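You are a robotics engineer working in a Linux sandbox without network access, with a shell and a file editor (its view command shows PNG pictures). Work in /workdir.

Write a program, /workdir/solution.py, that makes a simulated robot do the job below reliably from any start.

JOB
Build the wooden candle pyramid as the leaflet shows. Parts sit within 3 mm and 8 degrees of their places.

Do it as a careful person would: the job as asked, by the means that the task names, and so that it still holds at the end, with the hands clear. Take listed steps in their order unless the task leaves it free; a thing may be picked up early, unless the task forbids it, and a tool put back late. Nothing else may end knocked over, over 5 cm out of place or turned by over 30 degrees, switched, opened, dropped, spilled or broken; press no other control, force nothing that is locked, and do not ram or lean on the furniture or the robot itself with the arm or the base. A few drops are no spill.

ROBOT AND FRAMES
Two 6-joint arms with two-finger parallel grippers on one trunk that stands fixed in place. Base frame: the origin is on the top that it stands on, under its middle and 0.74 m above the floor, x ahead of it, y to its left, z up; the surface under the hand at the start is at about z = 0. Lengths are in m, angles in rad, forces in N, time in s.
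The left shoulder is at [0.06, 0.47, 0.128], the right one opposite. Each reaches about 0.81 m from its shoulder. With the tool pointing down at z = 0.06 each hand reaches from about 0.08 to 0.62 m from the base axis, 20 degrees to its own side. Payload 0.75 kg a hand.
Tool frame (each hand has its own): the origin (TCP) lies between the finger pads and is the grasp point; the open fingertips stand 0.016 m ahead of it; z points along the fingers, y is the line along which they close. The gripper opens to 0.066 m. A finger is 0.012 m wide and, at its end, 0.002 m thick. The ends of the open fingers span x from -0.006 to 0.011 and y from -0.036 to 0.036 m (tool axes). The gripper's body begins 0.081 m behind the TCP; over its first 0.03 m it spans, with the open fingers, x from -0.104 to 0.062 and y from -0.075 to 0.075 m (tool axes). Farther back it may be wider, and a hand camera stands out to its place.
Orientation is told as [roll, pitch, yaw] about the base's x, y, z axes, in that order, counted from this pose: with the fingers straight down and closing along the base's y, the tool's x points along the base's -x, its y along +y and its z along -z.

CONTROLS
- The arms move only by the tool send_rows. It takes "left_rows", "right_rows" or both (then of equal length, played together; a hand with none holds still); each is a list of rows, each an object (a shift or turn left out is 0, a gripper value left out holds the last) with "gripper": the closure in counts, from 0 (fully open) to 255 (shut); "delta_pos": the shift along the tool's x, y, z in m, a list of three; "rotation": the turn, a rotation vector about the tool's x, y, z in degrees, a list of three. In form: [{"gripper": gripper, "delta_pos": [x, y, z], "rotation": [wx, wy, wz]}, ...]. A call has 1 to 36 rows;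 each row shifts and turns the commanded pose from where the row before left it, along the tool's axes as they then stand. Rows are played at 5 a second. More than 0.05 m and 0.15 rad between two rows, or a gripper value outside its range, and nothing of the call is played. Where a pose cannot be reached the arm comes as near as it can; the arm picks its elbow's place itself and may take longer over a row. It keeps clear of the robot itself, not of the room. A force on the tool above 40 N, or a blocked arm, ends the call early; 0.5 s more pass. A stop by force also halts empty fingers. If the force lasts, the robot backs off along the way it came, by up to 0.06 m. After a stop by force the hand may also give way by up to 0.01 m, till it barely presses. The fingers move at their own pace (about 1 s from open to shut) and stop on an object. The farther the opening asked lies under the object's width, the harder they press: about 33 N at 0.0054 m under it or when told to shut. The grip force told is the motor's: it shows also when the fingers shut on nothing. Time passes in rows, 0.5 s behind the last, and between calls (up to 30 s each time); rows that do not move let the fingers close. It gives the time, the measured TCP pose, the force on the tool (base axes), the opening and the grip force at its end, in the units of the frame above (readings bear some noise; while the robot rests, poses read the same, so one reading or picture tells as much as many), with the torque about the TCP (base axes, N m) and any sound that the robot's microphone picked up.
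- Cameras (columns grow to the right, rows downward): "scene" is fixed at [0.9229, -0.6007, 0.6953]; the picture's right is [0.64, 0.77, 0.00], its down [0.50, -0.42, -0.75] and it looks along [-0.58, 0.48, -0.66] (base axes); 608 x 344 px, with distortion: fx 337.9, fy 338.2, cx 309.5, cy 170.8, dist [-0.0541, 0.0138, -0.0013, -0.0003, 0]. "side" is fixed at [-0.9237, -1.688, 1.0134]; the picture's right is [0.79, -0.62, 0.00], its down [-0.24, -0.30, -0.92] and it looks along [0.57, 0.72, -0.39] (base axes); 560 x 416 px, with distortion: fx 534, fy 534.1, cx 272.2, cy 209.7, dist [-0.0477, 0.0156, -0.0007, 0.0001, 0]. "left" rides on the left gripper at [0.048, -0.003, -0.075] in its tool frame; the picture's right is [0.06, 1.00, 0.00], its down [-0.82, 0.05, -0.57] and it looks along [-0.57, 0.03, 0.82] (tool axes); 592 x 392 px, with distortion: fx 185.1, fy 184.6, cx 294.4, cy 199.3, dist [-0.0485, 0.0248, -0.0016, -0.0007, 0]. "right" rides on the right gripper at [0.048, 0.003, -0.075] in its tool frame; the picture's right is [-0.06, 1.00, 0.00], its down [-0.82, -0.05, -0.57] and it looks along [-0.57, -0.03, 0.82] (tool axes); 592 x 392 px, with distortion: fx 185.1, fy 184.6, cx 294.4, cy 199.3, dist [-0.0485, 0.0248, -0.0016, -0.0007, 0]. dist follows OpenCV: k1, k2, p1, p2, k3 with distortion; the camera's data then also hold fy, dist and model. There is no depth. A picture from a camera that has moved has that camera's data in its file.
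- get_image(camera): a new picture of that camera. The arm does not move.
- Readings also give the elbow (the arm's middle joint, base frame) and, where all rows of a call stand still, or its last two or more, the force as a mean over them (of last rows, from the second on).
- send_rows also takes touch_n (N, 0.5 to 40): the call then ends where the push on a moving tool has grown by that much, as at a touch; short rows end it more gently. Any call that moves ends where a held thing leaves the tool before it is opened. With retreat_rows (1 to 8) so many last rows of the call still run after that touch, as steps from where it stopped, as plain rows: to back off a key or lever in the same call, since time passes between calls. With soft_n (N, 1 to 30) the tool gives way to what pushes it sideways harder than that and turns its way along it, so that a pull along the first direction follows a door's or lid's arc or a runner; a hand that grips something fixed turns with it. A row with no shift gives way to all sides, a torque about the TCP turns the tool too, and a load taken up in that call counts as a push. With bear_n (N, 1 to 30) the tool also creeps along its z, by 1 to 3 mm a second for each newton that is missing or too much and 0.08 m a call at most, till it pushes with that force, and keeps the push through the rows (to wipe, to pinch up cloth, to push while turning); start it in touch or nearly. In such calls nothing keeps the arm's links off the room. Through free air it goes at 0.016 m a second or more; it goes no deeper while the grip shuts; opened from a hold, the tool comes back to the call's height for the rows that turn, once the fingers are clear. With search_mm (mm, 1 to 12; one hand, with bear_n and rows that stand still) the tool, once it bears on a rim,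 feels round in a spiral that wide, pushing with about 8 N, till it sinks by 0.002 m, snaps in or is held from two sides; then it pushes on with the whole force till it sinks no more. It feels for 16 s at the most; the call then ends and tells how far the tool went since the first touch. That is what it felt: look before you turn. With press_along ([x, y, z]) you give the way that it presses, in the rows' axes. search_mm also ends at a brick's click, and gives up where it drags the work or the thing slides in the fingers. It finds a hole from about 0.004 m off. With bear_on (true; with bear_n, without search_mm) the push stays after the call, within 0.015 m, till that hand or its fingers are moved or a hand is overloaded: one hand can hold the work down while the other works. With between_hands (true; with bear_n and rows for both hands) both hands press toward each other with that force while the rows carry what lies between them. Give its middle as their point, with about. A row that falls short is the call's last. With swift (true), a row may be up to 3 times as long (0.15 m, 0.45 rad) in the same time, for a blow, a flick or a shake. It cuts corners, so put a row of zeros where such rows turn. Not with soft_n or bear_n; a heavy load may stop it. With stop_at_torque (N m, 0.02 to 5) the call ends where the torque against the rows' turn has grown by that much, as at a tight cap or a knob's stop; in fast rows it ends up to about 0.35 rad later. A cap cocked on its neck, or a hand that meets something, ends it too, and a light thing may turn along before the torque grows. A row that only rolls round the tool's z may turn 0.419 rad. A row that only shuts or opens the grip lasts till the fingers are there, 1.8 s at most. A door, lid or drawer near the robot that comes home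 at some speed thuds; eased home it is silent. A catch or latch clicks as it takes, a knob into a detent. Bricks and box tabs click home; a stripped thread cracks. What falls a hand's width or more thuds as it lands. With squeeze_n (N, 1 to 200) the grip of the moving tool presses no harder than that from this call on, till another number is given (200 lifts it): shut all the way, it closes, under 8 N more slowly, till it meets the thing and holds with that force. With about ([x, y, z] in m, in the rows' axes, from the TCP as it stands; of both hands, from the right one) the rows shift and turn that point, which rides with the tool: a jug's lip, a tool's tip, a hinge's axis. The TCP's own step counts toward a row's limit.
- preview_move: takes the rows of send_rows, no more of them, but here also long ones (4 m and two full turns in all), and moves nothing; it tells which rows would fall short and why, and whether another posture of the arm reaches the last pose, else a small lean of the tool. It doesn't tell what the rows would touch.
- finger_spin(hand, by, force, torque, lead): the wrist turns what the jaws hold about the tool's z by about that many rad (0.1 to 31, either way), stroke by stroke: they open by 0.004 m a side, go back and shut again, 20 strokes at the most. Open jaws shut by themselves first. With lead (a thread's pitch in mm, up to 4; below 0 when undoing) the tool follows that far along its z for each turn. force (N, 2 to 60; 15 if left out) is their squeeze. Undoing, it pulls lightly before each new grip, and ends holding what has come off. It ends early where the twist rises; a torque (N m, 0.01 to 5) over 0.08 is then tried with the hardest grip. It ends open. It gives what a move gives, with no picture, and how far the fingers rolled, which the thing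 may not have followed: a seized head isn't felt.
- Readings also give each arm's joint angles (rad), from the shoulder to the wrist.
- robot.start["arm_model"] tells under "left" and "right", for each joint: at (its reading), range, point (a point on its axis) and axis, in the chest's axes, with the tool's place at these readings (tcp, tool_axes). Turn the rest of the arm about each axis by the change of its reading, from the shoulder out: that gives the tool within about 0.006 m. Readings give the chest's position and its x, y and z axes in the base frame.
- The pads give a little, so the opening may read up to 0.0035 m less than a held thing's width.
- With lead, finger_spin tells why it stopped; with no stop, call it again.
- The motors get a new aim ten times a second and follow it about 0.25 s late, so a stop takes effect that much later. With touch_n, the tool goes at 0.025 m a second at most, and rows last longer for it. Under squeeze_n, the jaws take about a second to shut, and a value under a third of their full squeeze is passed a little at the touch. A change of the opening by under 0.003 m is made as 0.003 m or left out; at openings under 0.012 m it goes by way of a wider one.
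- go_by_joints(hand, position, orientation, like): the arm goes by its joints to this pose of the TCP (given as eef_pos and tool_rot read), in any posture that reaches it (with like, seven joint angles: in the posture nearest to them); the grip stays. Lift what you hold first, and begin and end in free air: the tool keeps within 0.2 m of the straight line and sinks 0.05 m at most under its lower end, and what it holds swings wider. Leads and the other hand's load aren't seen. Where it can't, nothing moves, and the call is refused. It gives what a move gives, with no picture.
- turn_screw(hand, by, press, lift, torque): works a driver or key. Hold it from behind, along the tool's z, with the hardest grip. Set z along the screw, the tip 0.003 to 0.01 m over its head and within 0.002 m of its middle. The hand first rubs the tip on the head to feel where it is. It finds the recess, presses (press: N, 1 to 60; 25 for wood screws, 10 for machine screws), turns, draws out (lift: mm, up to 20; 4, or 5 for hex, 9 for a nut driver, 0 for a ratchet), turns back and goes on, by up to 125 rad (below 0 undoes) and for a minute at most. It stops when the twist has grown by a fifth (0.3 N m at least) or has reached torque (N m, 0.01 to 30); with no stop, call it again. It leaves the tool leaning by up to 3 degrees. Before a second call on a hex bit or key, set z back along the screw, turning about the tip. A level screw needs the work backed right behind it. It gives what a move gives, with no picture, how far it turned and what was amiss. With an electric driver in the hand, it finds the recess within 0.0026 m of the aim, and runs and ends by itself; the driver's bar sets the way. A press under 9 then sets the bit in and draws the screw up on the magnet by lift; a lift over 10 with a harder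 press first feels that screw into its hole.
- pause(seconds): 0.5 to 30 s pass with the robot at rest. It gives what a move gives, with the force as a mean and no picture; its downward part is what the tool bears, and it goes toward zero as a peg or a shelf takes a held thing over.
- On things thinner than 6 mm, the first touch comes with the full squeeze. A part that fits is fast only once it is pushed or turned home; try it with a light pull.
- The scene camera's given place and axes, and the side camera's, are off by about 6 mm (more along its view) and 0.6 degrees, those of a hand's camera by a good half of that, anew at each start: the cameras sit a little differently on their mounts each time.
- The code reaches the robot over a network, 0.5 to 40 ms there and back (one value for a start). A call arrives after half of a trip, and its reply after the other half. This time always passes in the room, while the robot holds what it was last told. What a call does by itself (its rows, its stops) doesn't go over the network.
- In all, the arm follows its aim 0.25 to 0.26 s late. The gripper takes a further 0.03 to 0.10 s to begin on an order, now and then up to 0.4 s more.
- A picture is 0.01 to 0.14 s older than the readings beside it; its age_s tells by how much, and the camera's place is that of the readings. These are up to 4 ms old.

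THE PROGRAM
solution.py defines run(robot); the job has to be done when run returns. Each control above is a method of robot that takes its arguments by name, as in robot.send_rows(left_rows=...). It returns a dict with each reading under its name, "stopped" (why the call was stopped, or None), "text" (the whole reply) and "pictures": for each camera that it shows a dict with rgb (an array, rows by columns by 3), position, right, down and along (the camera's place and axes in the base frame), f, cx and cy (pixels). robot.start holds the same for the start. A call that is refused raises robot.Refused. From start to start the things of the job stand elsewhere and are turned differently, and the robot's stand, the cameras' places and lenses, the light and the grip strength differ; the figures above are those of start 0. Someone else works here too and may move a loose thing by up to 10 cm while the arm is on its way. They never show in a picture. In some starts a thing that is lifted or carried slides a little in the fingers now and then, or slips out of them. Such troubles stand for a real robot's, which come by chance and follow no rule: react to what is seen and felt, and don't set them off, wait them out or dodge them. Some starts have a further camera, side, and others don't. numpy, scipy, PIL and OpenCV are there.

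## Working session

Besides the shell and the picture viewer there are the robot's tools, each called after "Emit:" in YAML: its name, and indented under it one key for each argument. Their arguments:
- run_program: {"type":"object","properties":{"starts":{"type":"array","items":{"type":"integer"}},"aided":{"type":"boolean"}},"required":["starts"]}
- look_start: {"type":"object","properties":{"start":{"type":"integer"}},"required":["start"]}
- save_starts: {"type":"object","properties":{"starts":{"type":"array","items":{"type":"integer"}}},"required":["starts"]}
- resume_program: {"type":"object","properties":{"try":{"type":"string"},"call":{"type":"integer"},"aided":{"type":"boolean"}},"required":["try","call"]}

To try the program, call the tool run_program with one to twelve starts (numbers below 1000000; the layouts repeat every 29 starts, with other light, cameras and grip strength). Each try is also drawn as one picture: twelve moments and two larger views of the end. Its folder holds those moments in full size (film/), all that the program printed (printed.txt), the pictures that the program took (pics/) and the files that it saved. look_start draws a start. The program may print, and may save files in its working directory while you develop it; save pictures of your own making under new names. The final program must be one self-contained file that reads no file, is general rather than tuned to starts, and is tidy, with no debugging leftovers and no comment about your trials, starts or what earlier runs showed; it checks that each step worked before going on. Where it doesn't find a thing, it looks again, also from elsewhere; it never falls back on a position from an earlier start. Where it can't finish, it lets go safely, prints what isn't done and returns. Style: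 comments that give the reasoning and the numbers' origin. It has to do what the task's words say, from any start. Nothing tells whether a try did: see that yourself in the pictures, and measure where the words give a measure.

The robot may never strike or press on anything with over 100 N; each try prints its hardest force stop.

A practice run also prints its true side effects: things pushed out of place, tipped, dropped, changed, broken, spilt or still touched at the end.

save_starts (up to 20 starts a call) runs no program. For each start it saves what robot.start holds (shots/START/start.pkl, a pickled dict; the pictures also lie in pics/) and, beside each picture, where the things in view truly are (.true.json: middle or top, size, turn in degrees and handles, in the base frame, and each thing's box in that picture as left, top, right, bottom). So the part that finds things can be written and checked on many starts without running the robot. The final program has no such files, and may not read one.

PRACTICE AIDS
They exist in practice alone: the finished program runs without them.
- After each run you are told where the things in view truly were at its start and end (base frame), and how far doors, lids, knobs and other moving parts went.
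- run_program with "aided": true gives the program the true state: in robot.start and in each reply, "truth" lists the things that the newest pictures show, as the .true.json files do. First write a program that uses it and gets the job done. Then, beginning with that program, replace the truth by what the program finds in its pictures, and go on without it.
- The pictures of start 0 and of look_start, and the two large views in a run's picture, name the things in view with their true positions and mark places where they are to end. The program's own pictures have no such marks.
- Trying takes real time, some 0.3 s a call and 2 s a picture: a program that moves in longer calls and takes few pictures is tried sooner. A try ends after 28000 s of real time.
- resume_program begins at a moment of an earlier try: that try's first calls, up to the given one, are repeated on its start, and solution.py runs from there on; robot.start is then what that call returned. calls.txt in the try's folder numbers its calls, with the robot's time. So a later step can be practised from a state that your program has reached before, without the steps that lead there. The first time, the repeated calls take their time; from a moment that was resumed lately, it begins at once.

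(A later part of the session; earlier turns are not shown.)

Emit:
run_program:
  starts: [177,182,187,188,189,190,191,192,193,194]

```text
start 177: the program ran to its end; ended at 2081 s after 1103 calls; force stops 0; side effects: none; picture: runs/054_start177/film.png
truly, at the start (base frame, m): pyramid base middle [0.367, 0.025, 0.016], turned -92.0 degrees; wooden pillar middle [0.47, 0.38, 0.069], turned -90.0 degrees; red candle middle [0.41, 0.38, 0.043], turned -90.0 degrees; wooden pillar middle [0.47, 0.32, 0.069], turned -90.0 degrees; red candle middle [0.41, 0.32, 0.043], turned -90.0 degrees; wooden pillar middle [0.47, 0.26, 0.069], turned -90.0 degrees; red candle middle [0.41, 0.26, 0.043], turned -90.0 degrees; pyramid turntable middle [0.189, 0.23, 0.075], turned 34.0 degrees; little fir tree middle [0.219, 0.035, 0.026], turned -9.0 degrees; little snowman middle [0.099, 0.331, 0.026], turned 155.0 degrees; little bell middle [0.185, 0.101, 0.024], turned -26.0 degrees; three-armed yoke middle [0.301, -0.185, 0.007], turned -90.0 degrees; vane hub middle [0.474, -0.469, 0.024], turned 16.0 degrees; wooden vane middle [0.086, -0.086, 0.011], turned -131.0 degrees; wooden vane middle [0.121, -0.174, 0.011], turned -171.0 degrees; wooden vane middle [0.539, -0.277, 0.011], turned -56.0 degrees
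truly, at the end (base frame, m): pyramid base middle [0.367, 0.024, 0.016], turned -92.0 degrees; wooden pillar middle [0.335, 0.084, 0.079], turned -123.0 degrees; red candle middle [0.283, 0.027, 0.053], turned -80.0 degrees; wooden pillar middle [0.331, -0.034, 0.079], turned -167.0 degrees; red candle middle [0.411, 0.095, 0.053], turned 163.0 degrees; wooden pillar middle [0.434, 0.022, 0.079], turned -107.0 degrees; red candle middle [0.405, -0.049, 0.053], turned 88.0 degrees; pyramid turntable middle [0.366, 0.024, 0.093], turned 30.0 degrees; little fir tree middle [0.382, -0.002, 0.06], turned 157.0 degrees; little snowman middle [0.382, 0.05, 0.06], turned -85.0 degrees; little bell middle [0.337, 0.024, 0.058], turned -104.0 degrees; three-armed yoke middle [0.358, 0.011, 0.131], turned 148.0 degrees; vane hub middle [0.366, 0.024, 0.176], turned -31.0 degrees; wooden vane middle [0.42, 0.054, 0.189], turned 29.0 degrees; wooden vane middle [0.418, -0.008, 0.189], turned -31.0 degrees; wooden vane middle [0.315, 0.058, 0.19], turned 146.0 degrees
real 2221 pics 253 moves 1528 cpu 228 calls 1103 MB 400

start 182: the program ran to its end; ended at 2136 s after 1123 calls; force stops 0; side effects: none; picture: runs/054_start182/film.png
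truly, at the start (base frame, m): pyramid base middle [0.365, 0.017, 0.016], turned -94.0 degrees; wooden pillar middle [0.404, 0.377, 0.069], turned -85.0 degrees; red candle middle [0.344, 0.372, 0.043], turned -85.0 degrees; wooden pillar middle [0.409, 0.317, 0.069], turned -85.0 degrees; red candle middle [0.349, 0.312, 0.043], turned -85.0 degrees; wooden pillar middle [0.414, 0.258, 0.069], turned -85.0 degrees; red candle middle [0.354, 0.253, 0.043], turned -85.0 degrees; pyramid turntable middle [0.15, 0.112, 0.075], turned 94.0 degrees; little fir tree middle [0.504, 0.347, 0.026], turned -96.0 degrees; little snowman middle [0.214, 0.211, 0.026], turned -110.0 degrees; little bell middle [0.272, 0.22, 0.024], turned 121.0 degrees; three-armed yoke middle [0.3, -0.185, 0.007], turned -90.0 degrees; vane hub middle [0.288, -0.318, 0.024], turned 163.0 degrees; wooden vane middle [0.21, -0.434, 0.011], turned -177.0 degrees; wooden vane middle [0.415, -0.438, 0.011], turned 167.0 degrees; wooden vane middle [0.505, -0.24, 0.011], turned 65.0 degrees
truly, at the end (base frame, m): pyramid base middle [0.365, 0.017, 0.016], turned -94.0 degrees; wooden pillar middle [0.336, 0.078, 0.079], turned -124.0 degrees; red candle middle [0.401, -0.058, 0.053], turned -114.0 degrees; wooden pillar middle [0.327, -0.039, 0.079], turned -139.0 degrees; red candle middle [0.282, 0.023, 0.053], turned -64.0 degrees; wooden pillar middle [0.433, 0.011, 0.079], turned -80.0 degrees; red candle middle [0.412, 0.085, 0.053], turned 146.0 degrees; pyramid turntable middle [0.365, 0.017, 0.093], turned 146.0 degrees; little fir tree middle [0.378, -0.01, 0.06], turned 50.0 degrees; little snowman middle [0.382, 0.042, 0.06], turned -24.0 degrees; little bell middle [0.336, 0.019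, 0.058], turned -108.0 degrees; three-armed yoke middle [0.358, 0.03, 0.131], turned 26.0 degrees; vane hub middle [0.365, 0.017, 0.176], turned -34.0 degrees; wooden vane middle [0.31, -0.01, 0.189], turned -154.0 degrees; wooden vane middle [0.42, 0.044, 0.189], turned 26.0 degrees; wooden vane middle [0.369, 0.078, 0.189], turned 86.0 degrees
Trying again: the vane is not where it was.
real 2360 pics 268 moves 1517 cpu 311 calls 1123 MB 398

start 187: the program ran to its end; ended at 2232 s after 1172 calls; force stops 0; side effects: none; picture: runs/054_start187/film.png
truly, at the start (base frame, m): pyramid base middle [0.291, 0.053, 0.016], turned 0.0 degrees; wooden pillar middle [0.468, 0.386, 0.069], turned -88.0 degrees; red candle middle [0.408, 0.384, 0.043], turned -88.0 degrees; wooden pillar middle [0.471, 0.326, 0.069], turned -88.0 degrees; red candle middle [0.411, 0.324, 0.043], turned -88.0 degrees; wooden pillar middle [0.473, 0.266, 0.069], turned -88.0 degrees; red candle middle [0.413, 0.264, 0.043], turned -88.0 degrees; pyramid turntable middle [0.286, 0.258, 0.075], turned 179.0 degrees; little fir tree middle [0.367, 0.506, 0.026], turned 5.0 degrees; little snowman middle [0.316, 0.337, 0.026], turned 48.0 degrees; little bell middle [0.238, 0.36, 0.024], turned -43.0 degrees; three-armed yoke middle [0.3, -0.175, 0.007], turned -82.0 degrees; vane hub middle [0.163, -0.289, 0.024], turned -109.0 degrees; wooden vane middle [0.34, -0.463, 0.011], turned -99.0 degrees; wooden vane middle [0.45, -0.175, 0.026], turned 0.0 degrees; wooden vane middle [0.49, -0.01, 0.011], turned 92.0 degrees
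truly, at the end (base frame, m): pyramid base middle [0.291, 0.053, 0.016], turned 0.0 degrees; wooden pillar middle [0.291, 0.121, 0.079], turned -135.0 degrees; red candle middle [0.219, 0.094, 0.053], turned -105.0 degrees; wooden pillar middle [0.231, 0.019, 0.079], turned -106.0 degrees; red candle middle [0.363, 0.095, 0.053], turned 165.0 degrees; wooden pillar middle [0.349, 0.019, 0.079], turned -135.0 degrees; red candle middle [0.29, -0.03, 0.053], turned -150.0 degrees; pyramid turntable middle [0.291, 0.054, 0.093], turned -120.0 degrees; little fir tree middle [0.316, 0.069, 0.06], turned -7.0 degrees; little snowman middle [0.264, 0.069, 0.06], turned -68.0 degrees; little bell middle [0.291, 0.024, 0.058], turned 124.0 degrees; three-armed yoke middle [0.291, 0.069, 0.131], turned 0.0 degrees; vane hub middle [0.291, 0.054, 0.176], turned 60.0 degrees; wooden vane middle [0.229, 0.054, 0.189], turned 180.0 degrees; wooden vane middle [0.259, 0.106, 0.189], turned 121.0 degrees; wooden vane middle [0.26, 0.001, 0.189], turned -120.0 degrees
Trying again: the vane is not where it was.
Trying again: the vane is not where it was.
real 2359 pics 270 moves 1530 cpu 315 calls 1172 MB 394

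start 188: the program ran to its end; ended at 1965 s after 1050 calls; force stops 0; side effects: none; picture: runs/054_start188/film.png
truly, at the start (base frame, m): pyramid base middle [0.34, -0.02, 0.016], turned -90.0 degrees; wooden pillar middle [0.378, 0.391, 0.069], turned -88.0 degrees; red candle middle [0.318, 0.389, 0.043], turned -88.0 degrees; wooden pillar middle [0.379, 0.331, 0.069], turned -88.0 degrees; red candle middle [0.319, 0.329, 0.043], turned -88.0 degrees; wooden pillar middle [0.381, 0.271, 0.069], turned -88.0 degrees; red candle middle [0.321, 0.269, 0.043], turned -88.0 degrees; pyramid turntable middle [0.135, 0.311, 0.075], turned 104.0 degrees; little fir tree middle [0.313, 0.211, 0.026], turned -40.0 degrees; little snowman middle [0.191, 0.42, 0.026], turned 176.0 degrees; little bell middle [0.43, 0.114, 0.024], turned -88.0 degrees; three-armed yoke middle [0.196, -0.22, 0.007], turned -171.0 degrees; vane hub middle [0.213, -0.417, 0.024], turned 134.0 degrees; wooden vane middle [0.167, 0.042, 0.011], turned -17.0 degrees; wooden vane middle [0.557, -0.224, 0.011], turned 46.0 degrees; wooden vane middle [0.592, -0.383, 0.011], turned -13.0 degrees
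truly, at the end (base frame, m): pyramid base middle [0.34, -0.02, 0.016], turned -90.0 degrees; wooden pillar middle [0.306, 0.039, 0.079], turned -135.0 degrees; red candle middle [0.382, 0.052, 0.053], turned -120.0 degrees; wooden pillar middle [0.408, -0.02, 0.079], turned -105.0 degrees; red candle middle [0.257, -0.02, 0.053], turned -59.0 degrees; wooden pillar middle [0.307, -0.079, 0.079], turned -135.0 degrees; red candle middle [0.382, -0.092, 0.053], turned 165.0 degrees; pyramid turntable middle [0.34, -0.02, 0.093], turned 150.0 degrees; little fir tree middle [0.355, -0.046, 0.06], turned 81.0 degrees; little snowman middle [0.355, 0.007, 0.06], turned -154.0 degrees; little bell middle [0.31, -0.02, 0.058], turned -163.0 degrees; three-armed yoke middle [0.356, -0.02, 0.131], turned -89.0 degrees; vane hub middle [0.34, -0.02, 0.176], turned 30.0 degrees; wooden vane middle [0.287, -0.051, 0.189], turned -150.0 degrees; wooden vane middle [0.287, 0.011, 0.189], turned 150.0 degrees; wooden vane middle [0.34, -0.081, 0.189], turned -90.0 degrees
real 2008 pics 244 moves 1351 cpu 209 calls 1050 MB 410

start 189: the program ran to its end; ended at 1907 s after 1036 calls; force stops 0; side effects: none; picture: runs/054_start189/film.png
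truly, at the start (base frame, m): pyramid base middle [0.361, 0.079, 0.016], turned -89.0 degrees; wooden pillar middle [0.452, 0.443, 0.069], turned -99.0 degrees; red candle middle [0.392, 0.453, 0.043], turned -99.0 degrees; wooden pillar middle [0.442, 0.384, 0.069], turned -99.0 degrees; red candle middle [0.383, 0.393, 0.043], turned -99.0 degrees; wooden pillar middle [0.433, 0.325, 0.069], turned -99.0 degrees; red candle middle [0.374, 0.334, 0.043], turned -99.0 degrees; pyramid turntable middle [0.091, 0.281, 0.075], turned -177.0 degrees; little fir tree middle [0.197, 0.492, 0.026], turned 175.0 degrees; little snowman middle [0.548, 0.472, 0.026], turned 154.0 degrees; little bell middle [0.238, 0.284, 0.024], turned -99.0 degrees; three-armed yoke middle [0.25, -0.199, 0.007], turned 1.0 degrees; vane hub middle [0.08, -0.22, 0.024], turned 93.0 degrees; wooden vane middle [0.45, -0.075, 0.026], turned 0.0 degrees; wooden vane middle [0.622, -0.366, 0.011], turned -40.0 degrees; wooden vane middle [0.582, -0.183, 0.011], turned -57.0 degrees
truly, at the end (base frame, m): pyramid base middle [0.361, 0.079, 0.016], turned -89.0 degrees; wooden pillar middle [0.429, 0.08, 0.079], turned -119.0 degrees; red candle middle [0.405, 0.008, 0.053], turned -119.0 degrees; wooden pillar middle [0.329, 0.019, 0.079], turned -179.0 degrees; red candle middle [0.401, 0.152, 0.053], turned 152.0 degrees; wooden pillar middle [0.326, 0.137, 0.079], turned -134.0 degrees; red candle middle [0.279, 0.077, 0.053], turned -76.0 degrees; pyramid turntable middle [0.361, 0.079, 0.093], turned -89.0 degrees; little fir tree middle [0.376, 0.053, 0.06], turned 88.0 degrees; little snowman middle [0.376, 0.106, 0.06], turned 163.0 degrees; little bell middle [0.331, 0.078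, 0.058], turned 51.0 degrees; three-armed yoke middle [0.376, 0.08, 0.131], turned -89.0 degrees; vane hub middle [0.361, 0.079, 0.176], turned -88.0 degrees; wooden vane middle [0.415, 0.05, 0.189], turned -28.0 degrees; wooden vane middle [0.359, 0.14, 0.189], turned 92.0 degrees; wooden vane middle [0.413, 0.111, 0.189], turned 32.0 degrees
Trying again: the vane is not where it was.
real 1996 pics 254 moves 1291 cpu 224 calls 1036 MB 393

start 190: the program ran to its end; ended at 2087 s after 1108 calls; force stops 0; side effects: none; picture: runs/054_start190/film.png
truly, at the start (base frame, m): pyramid base middle [0.239, -0.049, 0.016], turned 171.0 degrees; wooden pillar middle [0.471, 0.272, 0.069], turned -89.0 degrees; red candle middle [0.411, 0.27, 0.043], turned -89.0 degrees; wooden pillar middle [0.472, 0.212, 0.069], turned -89.0 degrees; red candle middle [0.412, 0.21, 0.043], turned -89.0 degrees; wooden pillar middle [0.474, 0.152, 0.069], turned -89.0 degrees; red candle middle [0.414, 0.15, 0.043], turned -89.0 degrees; pyramid turntable middle [0.19, 0.172, 0.075], turned 132.0 degrees; little fir tree middle [0.335, 0.344, 0.026], turned 72.0 degrees; little snowman middle [0.288, 0.142, 0.026], turned -76.0 degrees; little bell middle [0.134, 0.315, 0.024], turned 149.0 degrees; three-armed yoke middle [0.207, -0.286, 0.007], turned 19.0 degrees; vane hub middle [0.643, -0.347, 0.024], turned 99.0 degrees; wooden vane middle [0.265, -0.524, 0.011], turned 153.0 degrees; wooden vane middle [0.445, -0.128, 0.011], turned -118.0 degrees; wooden vane middle [0.523, -0.327, 0.011], turned -52.0 degrees
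truly, at the end (base frame, m): pyramid base middle [0.239, -0.049, 0.016], turned 171.0 degrees; wooden pillar middle [0.186, -0.007, 0.079], turned -129.0 degrees; red candle middle [0.252, 0.033, 0.053], turned -158.0 degrees; wooden pillar middle [0.302, -0.024, 0.079], turned -144.0 degrees; red candle middle [0.162, -0.079, 0.053], turned -80.0 degrees; wooden pillar middle [0.229, -0.116, 0.079], turned -129.0 degrees; red candle middle [0.304, -0.101, 0.053], turned -24.0 degrees; pyramid turntable middle [0.239, -0.049, 0.093], turned 172.0 degrees; little fir tree middle [0.211, -0.06, 0.06], turned -11.0 degrees; little snowman middle [0.263, -0.067, 0.06], turned -82.0 degrees; little bell middle [0.243, -0.019, 0.058], turned -9.0 degrees; three-armed yoke middle [0.237, -0.064, 0.131], turned 171.0 degrees; vane hub middle [0.239, -0.049, 0.176], turned 110.0 degrees; wooden vane middle [0.262, -0.106, 0.19], turned -68.0 degrees; wooden vane middle [0.3, -0.059, 0.189], turned -10.0 degrees; wooden vane middle [0.179, -0.039, 0.189], turned 170.0 degrees
Trying again: the rack is not where it was.
real 2126 pics 265 moves 1384 cpu 248 calls 1108 MB 424

start 191: the program ran to its end; ended at 2855 s after 1361 calls; force stops 0; side effects: none; picture: runs/054_start191/film.png
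truly, at the start (base frame, m): pyramid base middle [0.29, 0.047, 0.016], turned -90.0 degrees; wooden pillar middle [0.456, 0.396, 0.069], turned -81.0 degrees; red candle middle [0.396, 0.386, 0.043], turned -81.0 degrees; wooden pillar middle [0.465, 0.336, 0.069], turned -81.0 degrees; red candle middle [0.405, 0.327, 0.043], turned -81.0 degrees; wooden pillar middle [0.474, 0.277, 0.069], turned -81.0 degrees; red candle middle [0.415, 0.268, 0.043], turned -81.0 degrees; pyramid turntable middle [0.303, 0.219, 0.075], turned 91.0 degrees; little fir tree middle [0.43, 0.151, 0.026], turned 67.0 degrees; little snowman middle [0.261, 0.361, 0.026], turned 93.0 degrees; little bell middle [0.306, 0.505, 0.024], turned -53.0 degrees; three-armed yoke middle [0.303, -0.205, 0.007], turned -85.0 degrees; vane hub middle [0.263, -0.345, 0.024], turned -179.0 degrees; wooden vane middle [0.468, -0.105, 0.026], turned -1.0 degrees; wooden vane middle [0.559, -0.264, 0.011], turned -36.0 degrees; wooden vane middle [0.068, -0.215, 0.011], turned -146.0 degrees
truly, at the end (base frame, m): pyramid base middle [0.29, 0.047, 0.016], turned -90.0 degrees; wooden pillar middle [0.256, 0.105, 0.079], turned -135.0 degrees; red candle middle [0.332, 0.119, 0.053], turned -180.0 degrees; wooden pillar middle [0.358, 0.047, 0.079], turned -90.0 degrees; red candle middle [0.207, 0.047, 0.053], turned -60.0 degrees; wooden pillar middle [0.256, -0.012, 0.079], turned -135.0 degrees; red candle middle [0.331, -0.025, 0.053], turned -150.0 degrees; pyramid turntable middle [0.29, 0.047, 0.093], turned 30.0 degrees; little fir tree middle [0.305, 0.021, 0.06], turned -126.0 degrees; little snowman middle [0.306, 0.073, 0.06], turned -115.0 degrees; little bell middle [0.26,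 0.047, 0.058], turned 157.0 degrees; three-armed yoke middle [0.306, 0.047, 0.131], turned -90.0 degrees; vane hub middle [0.29, 0.047, 0.176], turned -90.0 degrees; wooden vane middle [0.237, 0.017, 0.189], turned -150.0 degrees; wooden vane middle [0.343, 0.078, 0.189], turned 30.0 degrees; wooden vane middle [0.343, 0.016, 0.189], turned -30.0 degrees
Looking round again: not all parts are to be found.
Trying again: the hub is not where it was.
real 3104 pics 369 moves 1821 cpu 584 calls 1361 MB 397

start 192: the program ran to its end; ended at 1933 s after 1051 calls; force stops 0; side effects: none; picture: runs/054_start192/film.png
truly, at the start (base frame, m): pyramid base middle [0.21, 0.109, 0.016], turned -180.0 degrees; wooden pillar middle [0.386, 0.433, 0.069], turned -103.0 degrees; red candle middle [0.327, 0.447, 0.043], turned -103.0 degrees; wooden pillar middle [0.372, 0.374, 0.069], turned -103.0 degrees; red candle middle [0.314, 0.388, 0.043], turned -103.0 degrees; wooden pillar middle [0.358, 0.316, 0.069], turned -103.0 degrees; red candle middle [0.3, 0.33, 0.043], turned -103.0 degrees; pyramid turntable middle [0.15, 0.326, 0.075], turned 55.0 degrees; little fir tree middle [0.543, 0.407, 0.026], turned 44.0 degrees; little snowman middle [0.225, 0.531, 0.026], turned 87.0 degrees; little bell middle [0.19, 0.417, 0.024], turned 92.0 degrees; three-armed yoke middle [0.242, -0.123, 0.007], turned -91.0 degrees; vane hub middle [0.274, -0.264, 0.024], turned -171.0 degrees; wooden vane middle [0.386, 0.079, 0.011], turned 79.0 degrees; wooden vane middle [0.26, -0.42, 0.011], turned -2.0 degrees; wooden vane middle [0.518, -0.148, 0.011], turned -95.0 degrees
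truly, at the end (base frame, m): pyramid base middle [0.21, 0.109, 0.016], turned -180.0 degrees; wooden pillar middle [0.211, 0.041, 0.079], turned 169.0 degrees; red candle middle [0.282, 0.067, 0.053], turned -119.0 degrees; wooden pillar middle [0.27, 0.143, 0.079], turned 179.0 degrees; red candle middle [0.139, 0.067, 0.053], turned 135.0 degrees; wooden pillar middle [0.151, 0.142, 0.079], turned -150.0 degrees; red candle middle [0.21, 0.192, 0.053], turned -90.0 degrees; pyramid turntable middle [0.21, 0.108, 0.093], turned 61.0 degrees; little fir tree middle [0.184, 0.093, 0.06], turned 164.0 degrees; little snowman middle [0.237, 0.094, 0.06], turned 43.0 degrees; little bell middle [0.21, 0.138, 0.058], turned 139.0 degrees; three-armed yoke middle [0.224, 0.116, 0.131], turned -60.0 degrees; vane hub middle [0.21, 0.108, 0.176], turned 1.0 degrees; wooden vane middle [0.149, 0.106, 0.189], turned -178.0 degrees; wooden vane middle [0.18, 0.055, 0.189], turned -119.0 degrees; wooden vane middle [0.271, 0.109, 0.189], turned 1.0 degrees
real 2009 pics 247 moves 1318 cpu 229 calls 1051 MB 395

start 193: the program ran to its end; ended at 1904 s after 1038 calls; force stops 0; side effects: none; picture: runs/054_start193/film.png
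truly, at the start (base frame, m): pyramid base middle [0.24, 0.08, 0.016], turned -90.0 degrees; wooden pillar middle [0.382, 0.414, 0.069], turned -98.0 degrees; red candle middle [0.322, 0.422, 0.043], turned -98.0 degrees; wooden pillar middle [0.373, 0.355, 0.069], turned -98.0 degrees; red candle middle [0.314, 0.363, 0.043], turned -98.0 degrees; wooden pillar middle [0.365, 0.295, 0.069], turned -98.0 degrees; red candle middle [0.306, 0.304, 0.043], turned -98.0 degrees; pyramid turntable middle [0.036, 0.211, 0.075], turned 0.0 degrees; little fir tree middle [0.073, 0.108, 0.026], turned -129.0 degrees; little snowman middle [0.227, 0.403, 0.026], turned -117.0 degrees; little bell middle [0.445, 0.5, 0.024], turned 40.0 degrees; three-armed yoke middle [0.159, -0.139, 0.007], turned -32.0 degrees; vane hub middle [0.215, -0.281, 0.024], turned 90.0 degrees; wooden vane middle [0.325, -0.099, 0.027], turned -178.0 degrees; wooden vane middle [0.05, -0.31, 0.011], turned -36.0 degrees; wooden vane middle [0.348, -0.155, 0.026], turned 1.0 degrees
truly, at the end (base frame, m): pyramid base middle [0.24, 0.08, 0.016], turned -90.0 degrees; wooden pillar middle [0.206, 0.021, 0.079], turned -180.0 degrees; red candle middle [0.281, 0.008, 0.053], turned -150.0 degrees; wooden pillar middle [0.308, 0.08, 0.079], turned 162.0 degrees; red candle middle [0.157, 0.08, 0.053], turned -45.0 degrees; wooden pillar middle [0.206, 0.139, 0.079], turned -133.0 degrees; red candle middle [0.282, 0.152, 0.053], turned -180.0 degrees; pyramid turntable middle [0.24, 0.08, 0.093], turned 30.0 degrees; little fir tree middle [0.255, 0.053, 0.06], turned 173.0 degrees; little snowman middle [0.256, 0.106, 0.06], turned -177.0 degrees; little bell middle [0.21, 0.079, 0.058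], turned 85.0 degrees; three-armed yoke middle [0.233, 0.092, 0.131], turned 30.0 degrees; vane hub middle [0.24, 0.079, 0.176], turned 30.0 degrees; wooden vane middle [0.187, 0.049, 0.189], turned -150.0 degrees; wooden vane middle [0.187, 0.11, 0.189], turned 150.0 degrees; wooden vane middle [0.24, 0.141, 0.189], turned 90.0 degrees
real 2089 pics 257 moves 1392 cpu 223 calls 1038 MB 398

start 194: the program ran to its end; ended at 2105 s after 1108 calls; force stops 0; side effects: none; picture: runs/054_start194/film.png
truly, at the start (base frame, m): pyramid base middle [0.34, -0.02, 0.016], turned -90.0 degrees; wooden pillar middle [0.47, 0.327, 0.069], turned -91.0 degrees; red candle middle [0.41, 0.328, 0.043], turned -91.0 degrees; wooden pillar middle [0.469, 0.267, 0.069], turned -91.0 degrees; red candle middle [0.409, 0.268, 0.043], turned -91.0 degrees; wooden pillar middle [0.468, 0.207, 0.069], turned -91.0 degrees; red candle middle [0.408, 0.208, 0.043], turned -91.0 degrees; pyramid turntable middle [0.204, 0.219, 0.075], turned -102.0 degrees; little fir tree middle [0.205, -0.149, 0.026], turned 98.0 degrees; little snowman middle [0.42, 0.125, 0.026], turned 17.0 degrees; little bell middle [0.331, 0.398, 0.024], turned -140.0 degrees; three-armed yoke middle [0.3, -0.218, 0.007], turned -90.0 degrees; vane hub middle [0.169, -0.355, 0.024], turned 51.0 degrees; wooden vane middle [0.631, -0.209, 0.011], turned 88.0 degrees; wooden vane middle [0.468, -0.209, 0.011], turned -96.0 degrees; wooden vane middle [0.449, -0.274, 0.026], turned -1.0 degrees
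truly, at the end (base frame, m): pyramid base middle [0.34, -0.02, 0.016], turned -90.0 degrees; wooden pillar middle [0.306, 0.039, 0.079], turned -135.0 degrees; red candle middle [0.382, 0.052, 0.053], turned 165.0 degrees; wooden pillar middle [0.408, -0.02, 0.079], turned -105.0 degrees; red candle middle [0.257, -0.02, 0.053], turned -60.0 degrees; wooden pillar middle [0.306, -0.079, 0.079], turned -135.0 degrees; red candle middle [0.382, -0.092, 0.053], turned 165.0 degrees; pyramid turntable middle [0.341, -0.02, 0.093], turned -91.0 degrees; little fir tree middle [0.355, -0.046, 0.06], turned 82.0 degrees; little snowman middle [0.356, 0.006, 0.06], turned -90.0 degrees; little bell middle [0.311, -0.02, 0.058], turned -34.0 degrees; three-armed yoke middle [0.333, -0.034, 0.131], turned 150.0 degrees; vane hub middle [0.34, -0.02, 0.176], turned 91.0 degrees; wooden vane middle [0.341, -0.081, 0.189], turned -89.0 degrees; wooden vane middle [0.394, -0.05, 0.189], turned -29.0 degrees; wooden vane middle [0.287, 0.01, 0.189], turned 151.0 degrees
Trying again: the vane is not where it was.
real 2338 pics 254 moves 1514 cpu 309 calls 1108 MB 407
```

```bash
cd /workdir && ./rep 054 330; ./show 054_start191 '.' 170 0 200 | grep -vE "audit" | head -50
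```

```text
start177 S83 ..4.. snoL @236:TURN-54.4r=-53.3 ..3.. pilL canLv ..10.. vanR> vanRv vanR>(85) staL @1069:TURN-35.5l=-35.7 BUILT
start182 S83 ..4.. belL @240:TURN42.9l=40.1 @259:TURN2.8r=2.87 pilL(76) pilL pilL canLv ..9.. vanR> @879:TURN-60l [887 vane LOST] @900:TURN-60r=-61.5 vanR>(95) vanR> staL @1089:TURN-60.6l=-60.9 BUILT
start187 S83 ..4.. snoL @233:TURN40.4l=36.7 @252:TURN3.69l=3.27 pilL(76) ..11.. vanR> @815:TURN-90l=-79.3 vanL @875:TURN90l=89 vanR>v vanL [942 vane LOST] <found vane 0 [0.311 0.354 0.005]> vanL> [1011 vane LOST](174) staL @1104:TURN59.6r=57.1 @1123:TURN2.44l=0.706 @1139:TURN1.73l=1.33 BUILT
start188 S83 ..4.. snoL @245:TURN-60r=-59.9 ..3.. pilL canLv ..12.. staL @1014:TURN-32.4r=-32.5 BUILT
start189 S82 ..4.. belL @236:TURN54l=53.6 ..8.. hubR vanRv ..3.. vanR [691 vane LOST] <found vane 0 [0.278 -0.211 0.006]> vanR>(74) ..4.. staL @1002:TURN-56.9l=-57.1 BUILT
start190  @82:CLOSER hubS124 turL snoR [164 rack LOST] ..3.. belL @292:TURN-21.3r=-20.6 ..12.. vanR> @849:TURN-60r=-59.8 vanR>(77) vanR> staL @1040:TURN41.9r=40.5 @1058:TURN1.41l=0.145 @1076:TURN1.26l=1.2 BUILT
start191  @124:CLOSER vane @170:CLOSER vane @220:CLOSER vane [220 Trouble('not all parts are to be found')] @310:CLOSER vane @362:CLOSER vane @410:CLOSER vaneS410 ..4.. snoL @563:TURN-47.2l=-47.2 ..8.. hubR [905 hub LOST] <found hub 0 [0.173 -0.348 0.001]> ..8.. staL @1329:TURN-43.1l=-44.1 BUILT
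start192 S82 ..4.. belL @233:TURN-13.5l=-12.9 ..9.. vanL @600:TURN-30r=-31 ..6.. staL @985:TURN75.1l=73.2 @1004:TURN1.94l=0.719 @1021:TURN1.22l=1.71 BUILT
start193 S82 ..4.. snoL @234:TURN-46.6l=-43.4 @253:TURN-3.21l=-3.08 pilL(81) ..12.. vanR> vanRv vanR>(81) staL @988:TURN-19.8r=-18.1 @1007:TURN-1.74r=-2.14 BUILT
start194 S82 ..4.. treR @227:TURN54.3r=53.3 ..11.. vanR> @750:TURN-60r=-61.4 vanR>(80) vanR>v vanL [884 vane LOST] <found vane 0 [0.306 0.339 0.006]> vanL>(126) vanR> staL @1073:TURN-28.3l=-27.8 BUILT
82  find leaflet 1.84 [0.536 0.084 0.002]
82  find rack 1.27 [0.434 0.333 -0.000]
82  find rack 0.511 [0.465 -0.153 0.000]
82  find rack 0.318 [0.449 -0.282 0.000]
82  find rack 0.681 [0.471 0.306 -0.001]
82  find rack 0.731 [0.425 0.393 -0.000]
82  find rack 0.527 [0.464 -0.217 0.000]
82  find rack 0.19 [0.296 0.230 0.000]
82  find rack 0.343 [0.442 -0.339 0.000]
82  find rack 0.644 [0.493 0.343 -0.000]
82  find rack 0.385 [0.465 -0.095 0.000]
82  rows 0 31
82  find rail 1.64 [0.430 -0.228 -0.000]
82  find holder 1.4 [0.437 0.083 -0.000]
82  confirm star 0.498 77.5
82  find turntable 1.74 [0.304 0.220 -0.000]
82  find yoke 1.95 [0.292 -0.206 -0.000]
82  find hub 1.53 [0.269 -0.344 0.000]
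82  find tree 1.68 [0.431 0.153 -0.000]
82  find bell 1.45 [0.304 0.506 -0.000]
82  find vane 1.64 [0.131 -0.122 0.006]
82  find vane 1.52 [0.430 -0.497 0.005]
82  find vane 1.61 [0.105 -0.193 0.006]
82  find vane 1.68 [0.531 -0.239 0.006]
82  find vane 0 [0.456 -0.365 0.014]
82  find vane 0 [0.458 -0.364 0.010]
82  find vane 0.554 [0.043 0.017 0.031]
82  find vane 0 [0.414 -0.495 0.010]
82  find vane 0.591 [-0.010 -0.037 0.014]
82  find vane 0 [0.422 -0.484 0.002]
82  find vane 0 [0.456 -0.311 0.020]
82  find vane 1.54 [0.431 -0.103 0.026]
82  find vane 0 [0.039 -0.035 0.022]
82  find vane 0 [0.084 -0.219 0.006]
82  find vane 0 [0.744 0.514 0.012]
82  find vane 0 [0.745 -0.355 0.018]
82  find vane 0 [0.039 -0.031 0.026]
82  find vane 0 [0.743 -0.319 0.020]
82  find vane 0 [0.744 0.486 -0.004]
82  find vane 0 [0.465 -0.396 0.004]
82  find snowman 1.58 [0.260 0.362 -0.000]
124  find vane 0 [0.465 -0.285 0.014]
124  find vane 0 [0.460 -0.293 0.026]
124  find vane 0.525 [0.385 -0.372 0.039]
124  find vane 0.71 [0.040 0.014 0.038]
124  find vane 0 [0.746 -0.359 0.015]
124  find vane 0 [0.033 -0.046 0.026]
124  find vane 0.998 [0.740 0.498 0.018]
124  find vane 0.59 [0.039 -0.030 0.031]
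124  find vane 0 [0.458 -0.122 0.012]
```

```bash
cd /workdir && sed -n 1,176p src/48_survey.py
```

```text
# ---------------------------------------------------------------------------- the first look round

# Until the table has been seen, the hands stay above a slab that holds the tallest part (the spindle, 150 mm)
# and clear of a wedge that holds the leaflet on its stand.
UNSEEN = Shape(hulls=[prism(rectangle(-200, 800, -800, 800), 0, 160),
                      [(x, y, z) for y in (-420, 420) for x, z in ((410, 0), (800, 0), (555, 270), (800, 270))]])
PARTS = dict(turntable=1, yoke=1, hub=1, tree=1, bell=1, vane=6, snowman=1)  # those that lie loose, easiest first


def overhead(arm, degrees, out, tilt, z=0.23):
    """Joints for a hand above the table: its bearing and distance from the shoulder and its outward tilt."""
    return arm.joints(pose(arm.shoulder * [1, 1, 0]) @ turn(2, arm.sign * degrees * DEG) @ shift(out, 0, z)
                      @ turn(1, -tilt * DEG) @ FINGERS_DOWN)


def aimed(centre, distance, elevation, count):
    """Random camera poses that show a point in the part of the picture that the fingers leave free."""
    return (pose(centre) @ turn(2, RANDOM.uniform(-np.pi, np.pi, count)) @ turn(1, (90 + RANDOM.uniform(*elevation, count)) * DEG)
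            @ turn(2, RANDOM.normal(np.pi / 2, 0.5, count)) @ shift(z=-RANDOM.uniform(*distance, count))
            @ turn(0, -RANDOM.uniform(0.0, 0.45, count)))


def surroundings(point):
    """The region that holds a large part if that has been moved by 0.1 m from this point."""
    return point[[0, 0, 1, 1]] + [-0.24, 0.24, -0.24, 0.24]


def drum(centre, radius, top):
    """A solid that stands for a part of the table not known at present (radius in mm)."""
    return Shape([solid((radius, 0), (radius, top / MM))]), pose(centre * [1, 1, 0])


class Survey(Space):
    """Gets to know the arms and the table."""

    base = None

    def rest(self, arm):
        """Fold the arm away, above its own side, with the base in sight if that can be."""
        stops = [overhead(arm, degrees, 0.24, 0, 0.26) for degrees in (-20, 15, -55)]
        if self.base:
            eye = np.array([0.22, 0.42 * arm.sign, 0.37])
            x, y, z = self.base.place[:3, 3] - eye
            camera = pose(eye) @ turn(2, np.arctan2(y, x)) @ turn(1, np.arctan2(np.hypot(x, y), z) - 0.35) @ turn(2, np.pi / 2)
            stops.insert(0, arm.joints(camera @ inv(arm.eye)))
        for q in filter(lambda q: np.isfinite(q).all(), stops):
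            if np.abs(q - arm.q).max() < 0.05 or self.clearance(arm, q[None])[0] > 10 * MM and self.travel(arm, q):
                arm.local = np.eye(4)
                if not arm.held and arm.gap < 0.05:
                    arm.grip(WIDEST)  # out of the camera's way
                return
        raise Trouble(f"the {arm.side} arm finds no way back")

    def tour(self, arm, stops):
        """Pictures from those of the stops that can be reached, nearest next."""
        stops = [q for q in stops if np.isfinite(q).all() and self.clearance(arm, q[None])[0] > 10 * MM]
        views = []
        while stops:
            if self.travel(arm, stops.pop(int(np.argmin([np.abs(q - arm.q).max() for q in stops])))):
                views.append(self.look(arm))
        return views

    def sweeps(self, offset=0):
        """Each arm looks down on its side of the table, in two arcs round its foot."""
        views = []
        for arm in self.arms:
            if not arm.held:
                self.rest(arm.other)
                views += self.tour(arm, [overhead(arm, degrees + offset, 0.24, -10) for degrees in (-108, -72, -36, 0, 36)]
                                   + [overhead(arm, degrees + offset, 0.41, 18) for degrees in (-82, -58, -34, -10, 14)])
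                self.rest(arm)
        return views

    def around(self, arm, centre, count, distance=(0.22, 0.34), elevation=(35, 88)):
        """Pictures of a place from postures that differ as much as they can."""
        Q = arm.joints(aimed(centre, distance, elevation, 3000) @ inv(arm.eye))
        Q = Q[(Q[:, 4] > 0.4) & (np.abs(Q[:, 5]) < 2.2) & (np.abs(Q[:, 3]) < 1.6)][:400]
        Q = Q[self.clearance(arm, Q) > 12 * MM]
        stops = list(Q[:1])
        while 0 < len(stops) < count:
            stops.append(Q[np.min([np.linalg.norm((Q - q) * [2, 2, 2, 1, 1, 0.7], axis=1) for q in stops], 0).argmax()])
        return self.tour(arm, stops)

    def survey(self):
        for _ in range(2):
            try:
                return self.look_round()
            except SETBACKS as setback:
                note("TROUBLE", repr(setback))
                print(f"Looking round again: {setback}.")
        self.look_round()

    def look_round(self):
        self.base, self.bodies[:], self.unseen = None, [], [(UNSEEN, np.eye(4))]
        first = [View(arm, arm.q, [], self.robot.start["pictures"][arm.side]) for arm in self.arms]
        for arm in self.arms:
            arm.sync()
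        for arm, view in zip(self.arms, first):
            self.rest(arm)
            find_fingers([view, self.look(arm)])
        views = self.sweeps()
        place = next(Finder(views, TABLE, []).peaks("base", rests("base"), 1), None)
        if place is None:
            raise Trouble("the base is not to be seen")
        self.base = Body("base", place)
        self.bodies.append(self.base)
        calibration = Calibration(self.arms, self.base)
        for arm in self.arms:
            close = self.around(arm, self.base.place[:3, 3], 8)
            if sum(calibration.add(view) for view in close) < 4:
                raise Trouble(f"the {arm.side} camera can't make out the base")
            views += close
            self.rest(arm)
        # The base looks the same from three sides; the one that is most square to the table counts as its front.
        self.base.own = min(self.base.own @ BEARINGS[::8], key=lambda T: abs(wrapped(heading(T), 90)))
        for view in views:
            view.C = view.expected = view.arm.camera(view.q)
        # What is missed may have been moved between the pictures, so each new round uses its own alone.
        # Or glare may weaken its match, so each is content with a little less.
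        for k, offset in enumerate((0, 12, -12, 6)):
            if self.take_stock(Finder(self.sweeps(offset) if k else views, TABLE, self.bodies, slack=0.06 * k)):
                self.unseen = []
                return
        raise Trouble("not all parts are to be found")

    def all(self, kind):
        return [body for body in self.bodies if body.kind == kind]

    def take_stock(self, finder):
        """Find what is not known yet. True if nothing is missing then."""
        complete = True
        for kind, count in dict(leaflet=1, rack=1, rail=1, holder=1, **PARTS).items():
            for body in self.find(finder, kind, count - len(self.all(kind))):
                self.bodies += [body] + self.contents(finder, body)
            complete &= len(self.all(kind)) == count
        return complete

    def free_arms(self, point):
        """The arms that hold nothing, the nearer one first."""
        return sorted((arm for arm in self.arms if not arm.held), key=lambda arm: np.linalg.norm(arm.shoulder - point))

    def find(self, finder, kind, count=1, last=None):
        """Up to `count` parts of a kind. If too few show clearly, the likeliest places get a closer look."""
        found, doubts = finder.find(kind, count, last)
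        for spot in doubts[:count - len(found)]:
            arm = self.free_arms(spot)[0]
            self.rest(arm.other)
            views = self.around(arm, spot, 4, (0.18, 0.3))
            note("closer", kind, spot, len(views))
            for body in Finder(views, surroundings(spot), finder.known, finder.beds).find(kind, 1, last)[0]:
                finder.accept(body)
                found.append(body)
        return found

    def contents(self, finder, stand):
        """The parts that stand in the rack (pillars in one row, candles in the other) or in the star's holder."""
        found = []
        if stand.kind == "rack":
            rows = [[shift(x * MM, y * MM, 8 * MM) for y in (-60, 0, 60)] for x in (30, -30)]
            red = [finder.colour_at("red", (stand.place @ row @ shift(z=35 * MM))[:, :3, 3]) for row in rows]
            note("rows", *red)
            kinds = ("pillar", "candle") if red[1] > red[0] else ("candle", "pillar")
            found = [Body(kind, T, stand) for kind, row in zip(kinds, rows) for T in row]
        elif stand.kind == "holder":
            found = [Body("star", shift(z=4.3 * MM), stand)]
            self.confirm(finder.best_views(found[0]), found[0])
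        for body in found:
            finder.accept(body)
        return found

    def riders(self, body):
        """The parts on a wheel, which show its turn better than it does itself."""
        return [b for b in self.bodies if b.parent is body and body.spins]
```

```bash
cd /workdir && ./show 054_start191 'find vane (0\.[6-9]|1)|closer|TROU|pick vane' 120 | head -60; grep -n "^class Finder" -A150 src/46_find.py | cut -d- -f2- | head -175
```

```text
82  find vane 1.64 [0.131 -0.122 0.006]
82  find vane 1.52 [0.430 -0.497 0.005]
82  find vane 1.61 [0.105 -0.193 0.006]
82  find vane 1.68 [0.531 -0.239 0.006]
82  find vane 1.54 [0.431 -0.103 0.026]
124  find vane 0.71 [0.040 0.014 0.038]
124  find vane 0.998 [0.740 0.498 0.018]
124  closer vane [0.732 0.459 0.019] 0
162  find vane 0.653 [0.027 0.033 0.008]
162  find vane 0.706 [0.015 0.040 0.008]
162  find vane 0.615 [0.022 -0.022 0.014]
170  closer vane [0.023 0.004 0.021] 4
170  find vane 0.677 [0.008 -0.050 0.019]
170  find vane 0.644 [-0.001 0.037 0.003]
170  find vane 0.778 [0.028 -0.041 0.016]
212  find vane 0.612 [0.029 0.020 0.017]
212  find vane 0.701 [0.383 -0.362 0.043]
212  find vane 0.664 [0.039 -0.026 0.015]
212  find vane 0.763 [0.445 -0.196 0.040]
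220  closer vane [0.452 -0.159 0.028] 4
220  find vane 0.751 [0.452 -0.144 0.031]
220  find vane 0.752 [0.452 -0.102 0.033]
220  TROUBLE Trouble('not all parts are to be found')
302  find vane 1.66 [0.132 -0.124 0.007]
302  find vane 1.65 [0.105 -0.194 0.007]
302  find vane 1.47 [0.431 -0.496 0.008]
302  find vane 1.5 [0.531 -0.239 0.006]
302  find vane 0.653 [-0.038 0.047 0.016]
302  find vane 0.611 [0.037 -0.029 0.016]
302  find vane 0.961 [0.429 -0.507 0.005]
302  find vane 1.45 [0.433 -0.103 0.026]
302  find vane 0.79 [0.443 -0.143 0.035]
302  find vane 0.775 [0.031 -0.037 0.016]
310  closer vane [0.438 -0.469 0.010] 4
310  find vane 0.896 [0.488 -0.254 0.024]
354  find vane 0.734 [0.385 -0.362 0.048]
354  find vane 0.866 [0.453 -0.203 0.030]
362  closer vane [0.452 -0.163 0.029] 4
362  find vane 0.72 [0.426 -0.281 0.038]
362  find vane 0.72 [0.460 -0.383 0.017]
362  find vane 0.813 [0.420 -0.137 0.042]
401  find vane 0.734 [0.459 -0.285 0.039]
401  find vane 0.659 [0.039 0.022 0.038]
401  find vane 0.652 [0.019 0.055 0.012]
410  closer vane [0.456 -0.325 0.036] 4
410  find vane 0.684 [0.396 -0.574 0.020]
410  find vane 1.02 [0.456 -0.099 0.031]
410  find vane 1.74 [0.487 -0.258 0.027]
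905  TROUBLE the hub is not where it was
955  pick vane right 117 [61.9 -6.8 4.4] 2.6
1015  pick vane right 10 [9.0 0.0 10.9] 7.7
1054  pick vane right 20 [9.0 -0.0 9.6] 7.7
1094  pick vane right 117 [61.9 -6.8 4.4] 2.6
1153  pick vane right 117 [61.9 -6.8 4.4] 2.6
1213  pick vane right 118 [64.0 -7.0 4.3] 2.6
72:class Finder:
    """Finds things in a set of views: by colour and footprint in the map, then by their edges in the best views."""

    # Search score plus share of edges found: 1 to 2 on the right thing, about 0.5 on others, at worst 1.2.
    SURE, LIKELY, UNLIKELY = 1.35, 1.12, 0.7

    def __init__(self, views, region, known, beds=("rail",), slack=0.0):
        self.views, self.map, self.known, self.beds, self.slack = views, Map(views, region), [], beds, slack
        self.masks = [view.open_to([]) for view in views]
        green = self.map.lay((view.likeness("table") for view in views), self.masks, 0.0) > 0.6
        cells = np.argwhere(cv2.morphologyEx(green.astype(np.uint8), cv2.MORPH_OPEN, np.ones((9, 9))))
        top = np.zeros(green.shape, np.uint8)
        if len(cells):
            cv2.fillConvexPoly(top, np.round(cv2.boxPoints(cv2.minAreaRect(cells[:, ::-1].astype(np.float32)))).astype(np.int32), 1)
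        self.on_table = cv2.erode(top, np.ones((15, 15))) > 0
        self.relief = np.zeros(green.shape)  # how high the low things reach that a part may lie on
        for body in known:
            self.accept(body)

    def accept(self, body):
        """Count a body as explained. Beds stay in the pictures, since what is sought may lie on them."""
        self.known.append(body)
        P = apply(body.place, body.shape.surface)
        P = P[P[:, 2] < 40 * MM]
        np.maximum.at(self.relief, self.map.cells(P), P[:, 2])
        self.relief = cv2.morphologyEx(self.relief, cv2.MORPH_CLOSE, np.ones((5, 5)))
        if body.kind not in self.beds:
            self.masks = [mask * view.open_to([body], hands=False) for mask, view in zip(self.masks, self.views)]

    def peaks(self, kind, rests, count):
        """The poses at which the part's footprint suits the map best."""
        layers, shape = {}, SHAPES[kind]
        images = [view.likeness(COLOURS[kind]).astype(np.float16) for view in self.views]
        step = min(15, np.degrees(8 * MM / shape.radius))
        poses = [turn(2, a * DEG) @ rest for rest in rests
                 for a in ((-4, 0, 4) if kind == "leaflet" else np.arange(0, 360 if lean(rest) > 0.05 else PERIOD.get(kind, 1), step))]
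        best, which = np.full(self.map.x.shape, -1.0, np.float32), np.zeros(self.map.x.shape, int)
        for k, T in enumerate(poses):
            score = 0
            for z, weights in stencil(apply(T, shape.surface)).items():
                if z not in layers:
                    layers[z] = self.map.lay(images, self.masks, z)
                score = score + cv2.filter2D(layers[z], -1, weights, borderType=cv2.BORDER_CONSTANT)
            which[score > best], best = k, np.maximum(best, score)
        best[~self.on_table] = -1
        while count and best.max() > 0.1:
            at, count = np.unravel_index(best.argmax(), best.shape), count - 1
            yield shift(self.map.x[at], self.map.y[at]) @ poses[which[at]]
            best[np.hypot(self.map.x - self.map.x[at], self.map.y - self.map.y[at]) < max(0.02, 0.6 * shape.radius)] = -1

    def colour_at(self, colour, points):
        """How well the pictures suit a colour at these points, summed over all that show them."""
        total = 0.0
        for view in self.views:
            P = apply(inv(view.C), points)
            uv = view.project(P)
            total += (view.covers(P, uv) * likeness(colour, view.sample(view.image, uv[None]))).sum()
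        return total

    def plausible(self, body):
        """Whether a body rests on the table or on something known, and is inside of neither. A part also has to be
        within an arm's reach and off the table's rim, which looks much like a thing that lies."""
        skin = apply(body.own, body.shape.skin)
        far = np.linalg.norm(np.abs(skin[:, :2].mean(0)) - SHOULDER[:2])
        if body.kind in FALLEN and (far > 0.67 or self.on_table[self.map.cells(skin)].mean() < 0.8):
            return False
        touching = np.max([(b.shape.distance(apply(inv(b.place), skin)) < 1.5 * MM).mean() for b in self.known] + [0])
        return touching < 0.3 and -4 * MM < skin[:, 2].min() < (np.inf if touching else 5 * MM)

    def best_views(self, body, count=5):
        """The views that show most of the body, nearest first."""
        worth = []
        for view, mask in zip(self.views, self.masks):
            P = apply(view.seen(body), body.shape.skin[::1 + len(body.shape.skin) // 40])
            uv = view.project(P)
            worth.append((view.covers(P, uv) * view.sample(mask, uv[None])[0]).mean() ** 2 / np.linalg.norm(P.mean(0)))
        return [self.views[k] for k in np.argsort(worth)[::-1][:count] if worth[k] > 0.3]

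    def verify(self, kind, seeds):
        """Fit a part from the best of these poses. Returns how well it suits the pictures, and the body."""
        body = Body(kind, seeds[0])
        views = self.best_views(body)
        if not views:
            return 0.0, body
        for view in views:
            view.bodies, view.C = self.known, view.expected
        search(views, body, looseness(body, 5, 8), seeds, 300)
        score = search(views, body, looseness(body, 2, 4), count=300)[0][0]
        share, count = fit(views, {body: looseness(body, 3, 5)})[body]
        if share > SEEN:
            turn_over(views, body)
        shown = min(count / 45, 1)  # a few edges of a body that is all but hidden will suit anything
        return (score + share) * shown * self.plausible(body), body

    def seeds(self, kind, T):
        """T and the poses that have much the same footprint."""
        middle = pose(SHAPES[kind].middle)
        if kind == "vane":
            centre = T @ middle
            level = pose(centre[:3, 3] * [1, 1, 0]) @ turn(2, heading(T))
            return [T] + [level @ turn(2, way - heading(rest)) @ rest for rest in rests(kind) for way in (0, np.pi)]
        if lean(T) > 1:
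            return [T, T @ middle @ turn(0, np.pi) @ inv(middle)]
        steps = {"rail": 180, "rack": 180, "base": 15, "turntable": 15, "hub": 15, "star": 30}.get(kind)
        return [T @ middle @ turn(2, a * DEG) @ inv(middle) for a in range(0, PERIOD[kind], steps)] if steps else [T]

    def tumbled(self, kind, T, count=30):
        """Poses about T in which a part lies on whatever is under it: rolled at random about its long axis, then
        tipped until its middle is lowest."""
        shape, long_axis = SHAPES[kind], 0 if kind == "vane" else 2
        skin = SLIM[shape] - shape.middle
        centre = (apply(T, shape.middle) + RANDOM.normal(size=(count, 1, 3)) * 5 * MM) * [1, 1, 0]
        poses = turn(2, np.pi * np.arange(count)) @ pose(R=T[:3, :3]) @ turn(long_axis, RANDOM.uniform(-np.pi, np.pi, count))
        for step in (0.25, 0.2, 0.15, 0.1, 0.05):
            tips = RANDOM.normal(size=(12 * count, 6)) * [0, 0, 0, step, step, 0]
            tries = pose(centre) @ motion(tips).reshape(count, 12, 4, 4) @ pose(R=poses[:, None, :3, :3])
            P = apply(tries, skin)
            tries[..., 2, 3] = (self.relief[self.map.cells(P)] - P[..., 2]).max(2)
            poses = tries[np.arange(count), tries[..., 2, 3].argmin(1)]
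        return list(poses @ pose(-shape.middle))

    def candidates(self, kind, count, last):
        """Fits of a part with their scores. One that was lost at the pose `last` may have come straight down, or lie anyhow."""
        fallen = last is not None and kind in FALLEN
        if fallen and last[2, 3] > 10 * MM:
            yield self.verify(kind, list(shift(z=-np.arange(0, last[2, 3], 8 * MM)) @ last))
        floor = cv2.morphologyEx(self.relief, cv2.MORPH_OPEN, np.ones((13, 13))) * fallen  # the beds without their sockets
        for T in self.peaks(kind, rests(kind, fallen), 2 * count + 8):
            T = shift(z=floor[self.map.cells(apply(T, SHAPES[kind].middle))]) @ T
            best = self.verify(kind, self.seeds(kind, T))
            if (fallen or kind == "vane") and best[0] < self.SURE:
                best = max(best, self.verify(kind, self.tumbled(kind, T)), key=lambda found: found[0])
            yield best

    def find(self, kind, count=1, last=None):
        """Up to `count` parts of a kind that are not known yet, and the places of doubtful ones, likeliest first."""
        found, others = [], []
        for score, body in self.candidates(kind, count, last) if count else ():
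            note('find', kind, score, body.place[:3, 3])
            if score < self.SURE:
                others.append((score, body))
                continue
            self.accept(body)
            found.append(body)
            if len(found) == count:
                return found, []
        doubts = []
        for score, body in sorted(others, key=lambda other: -other[0]):
            if score > self.LIKELY - self.slack and len(found) < count and self.plausible(body):
                self.accept(body)
                found.append(body)
```

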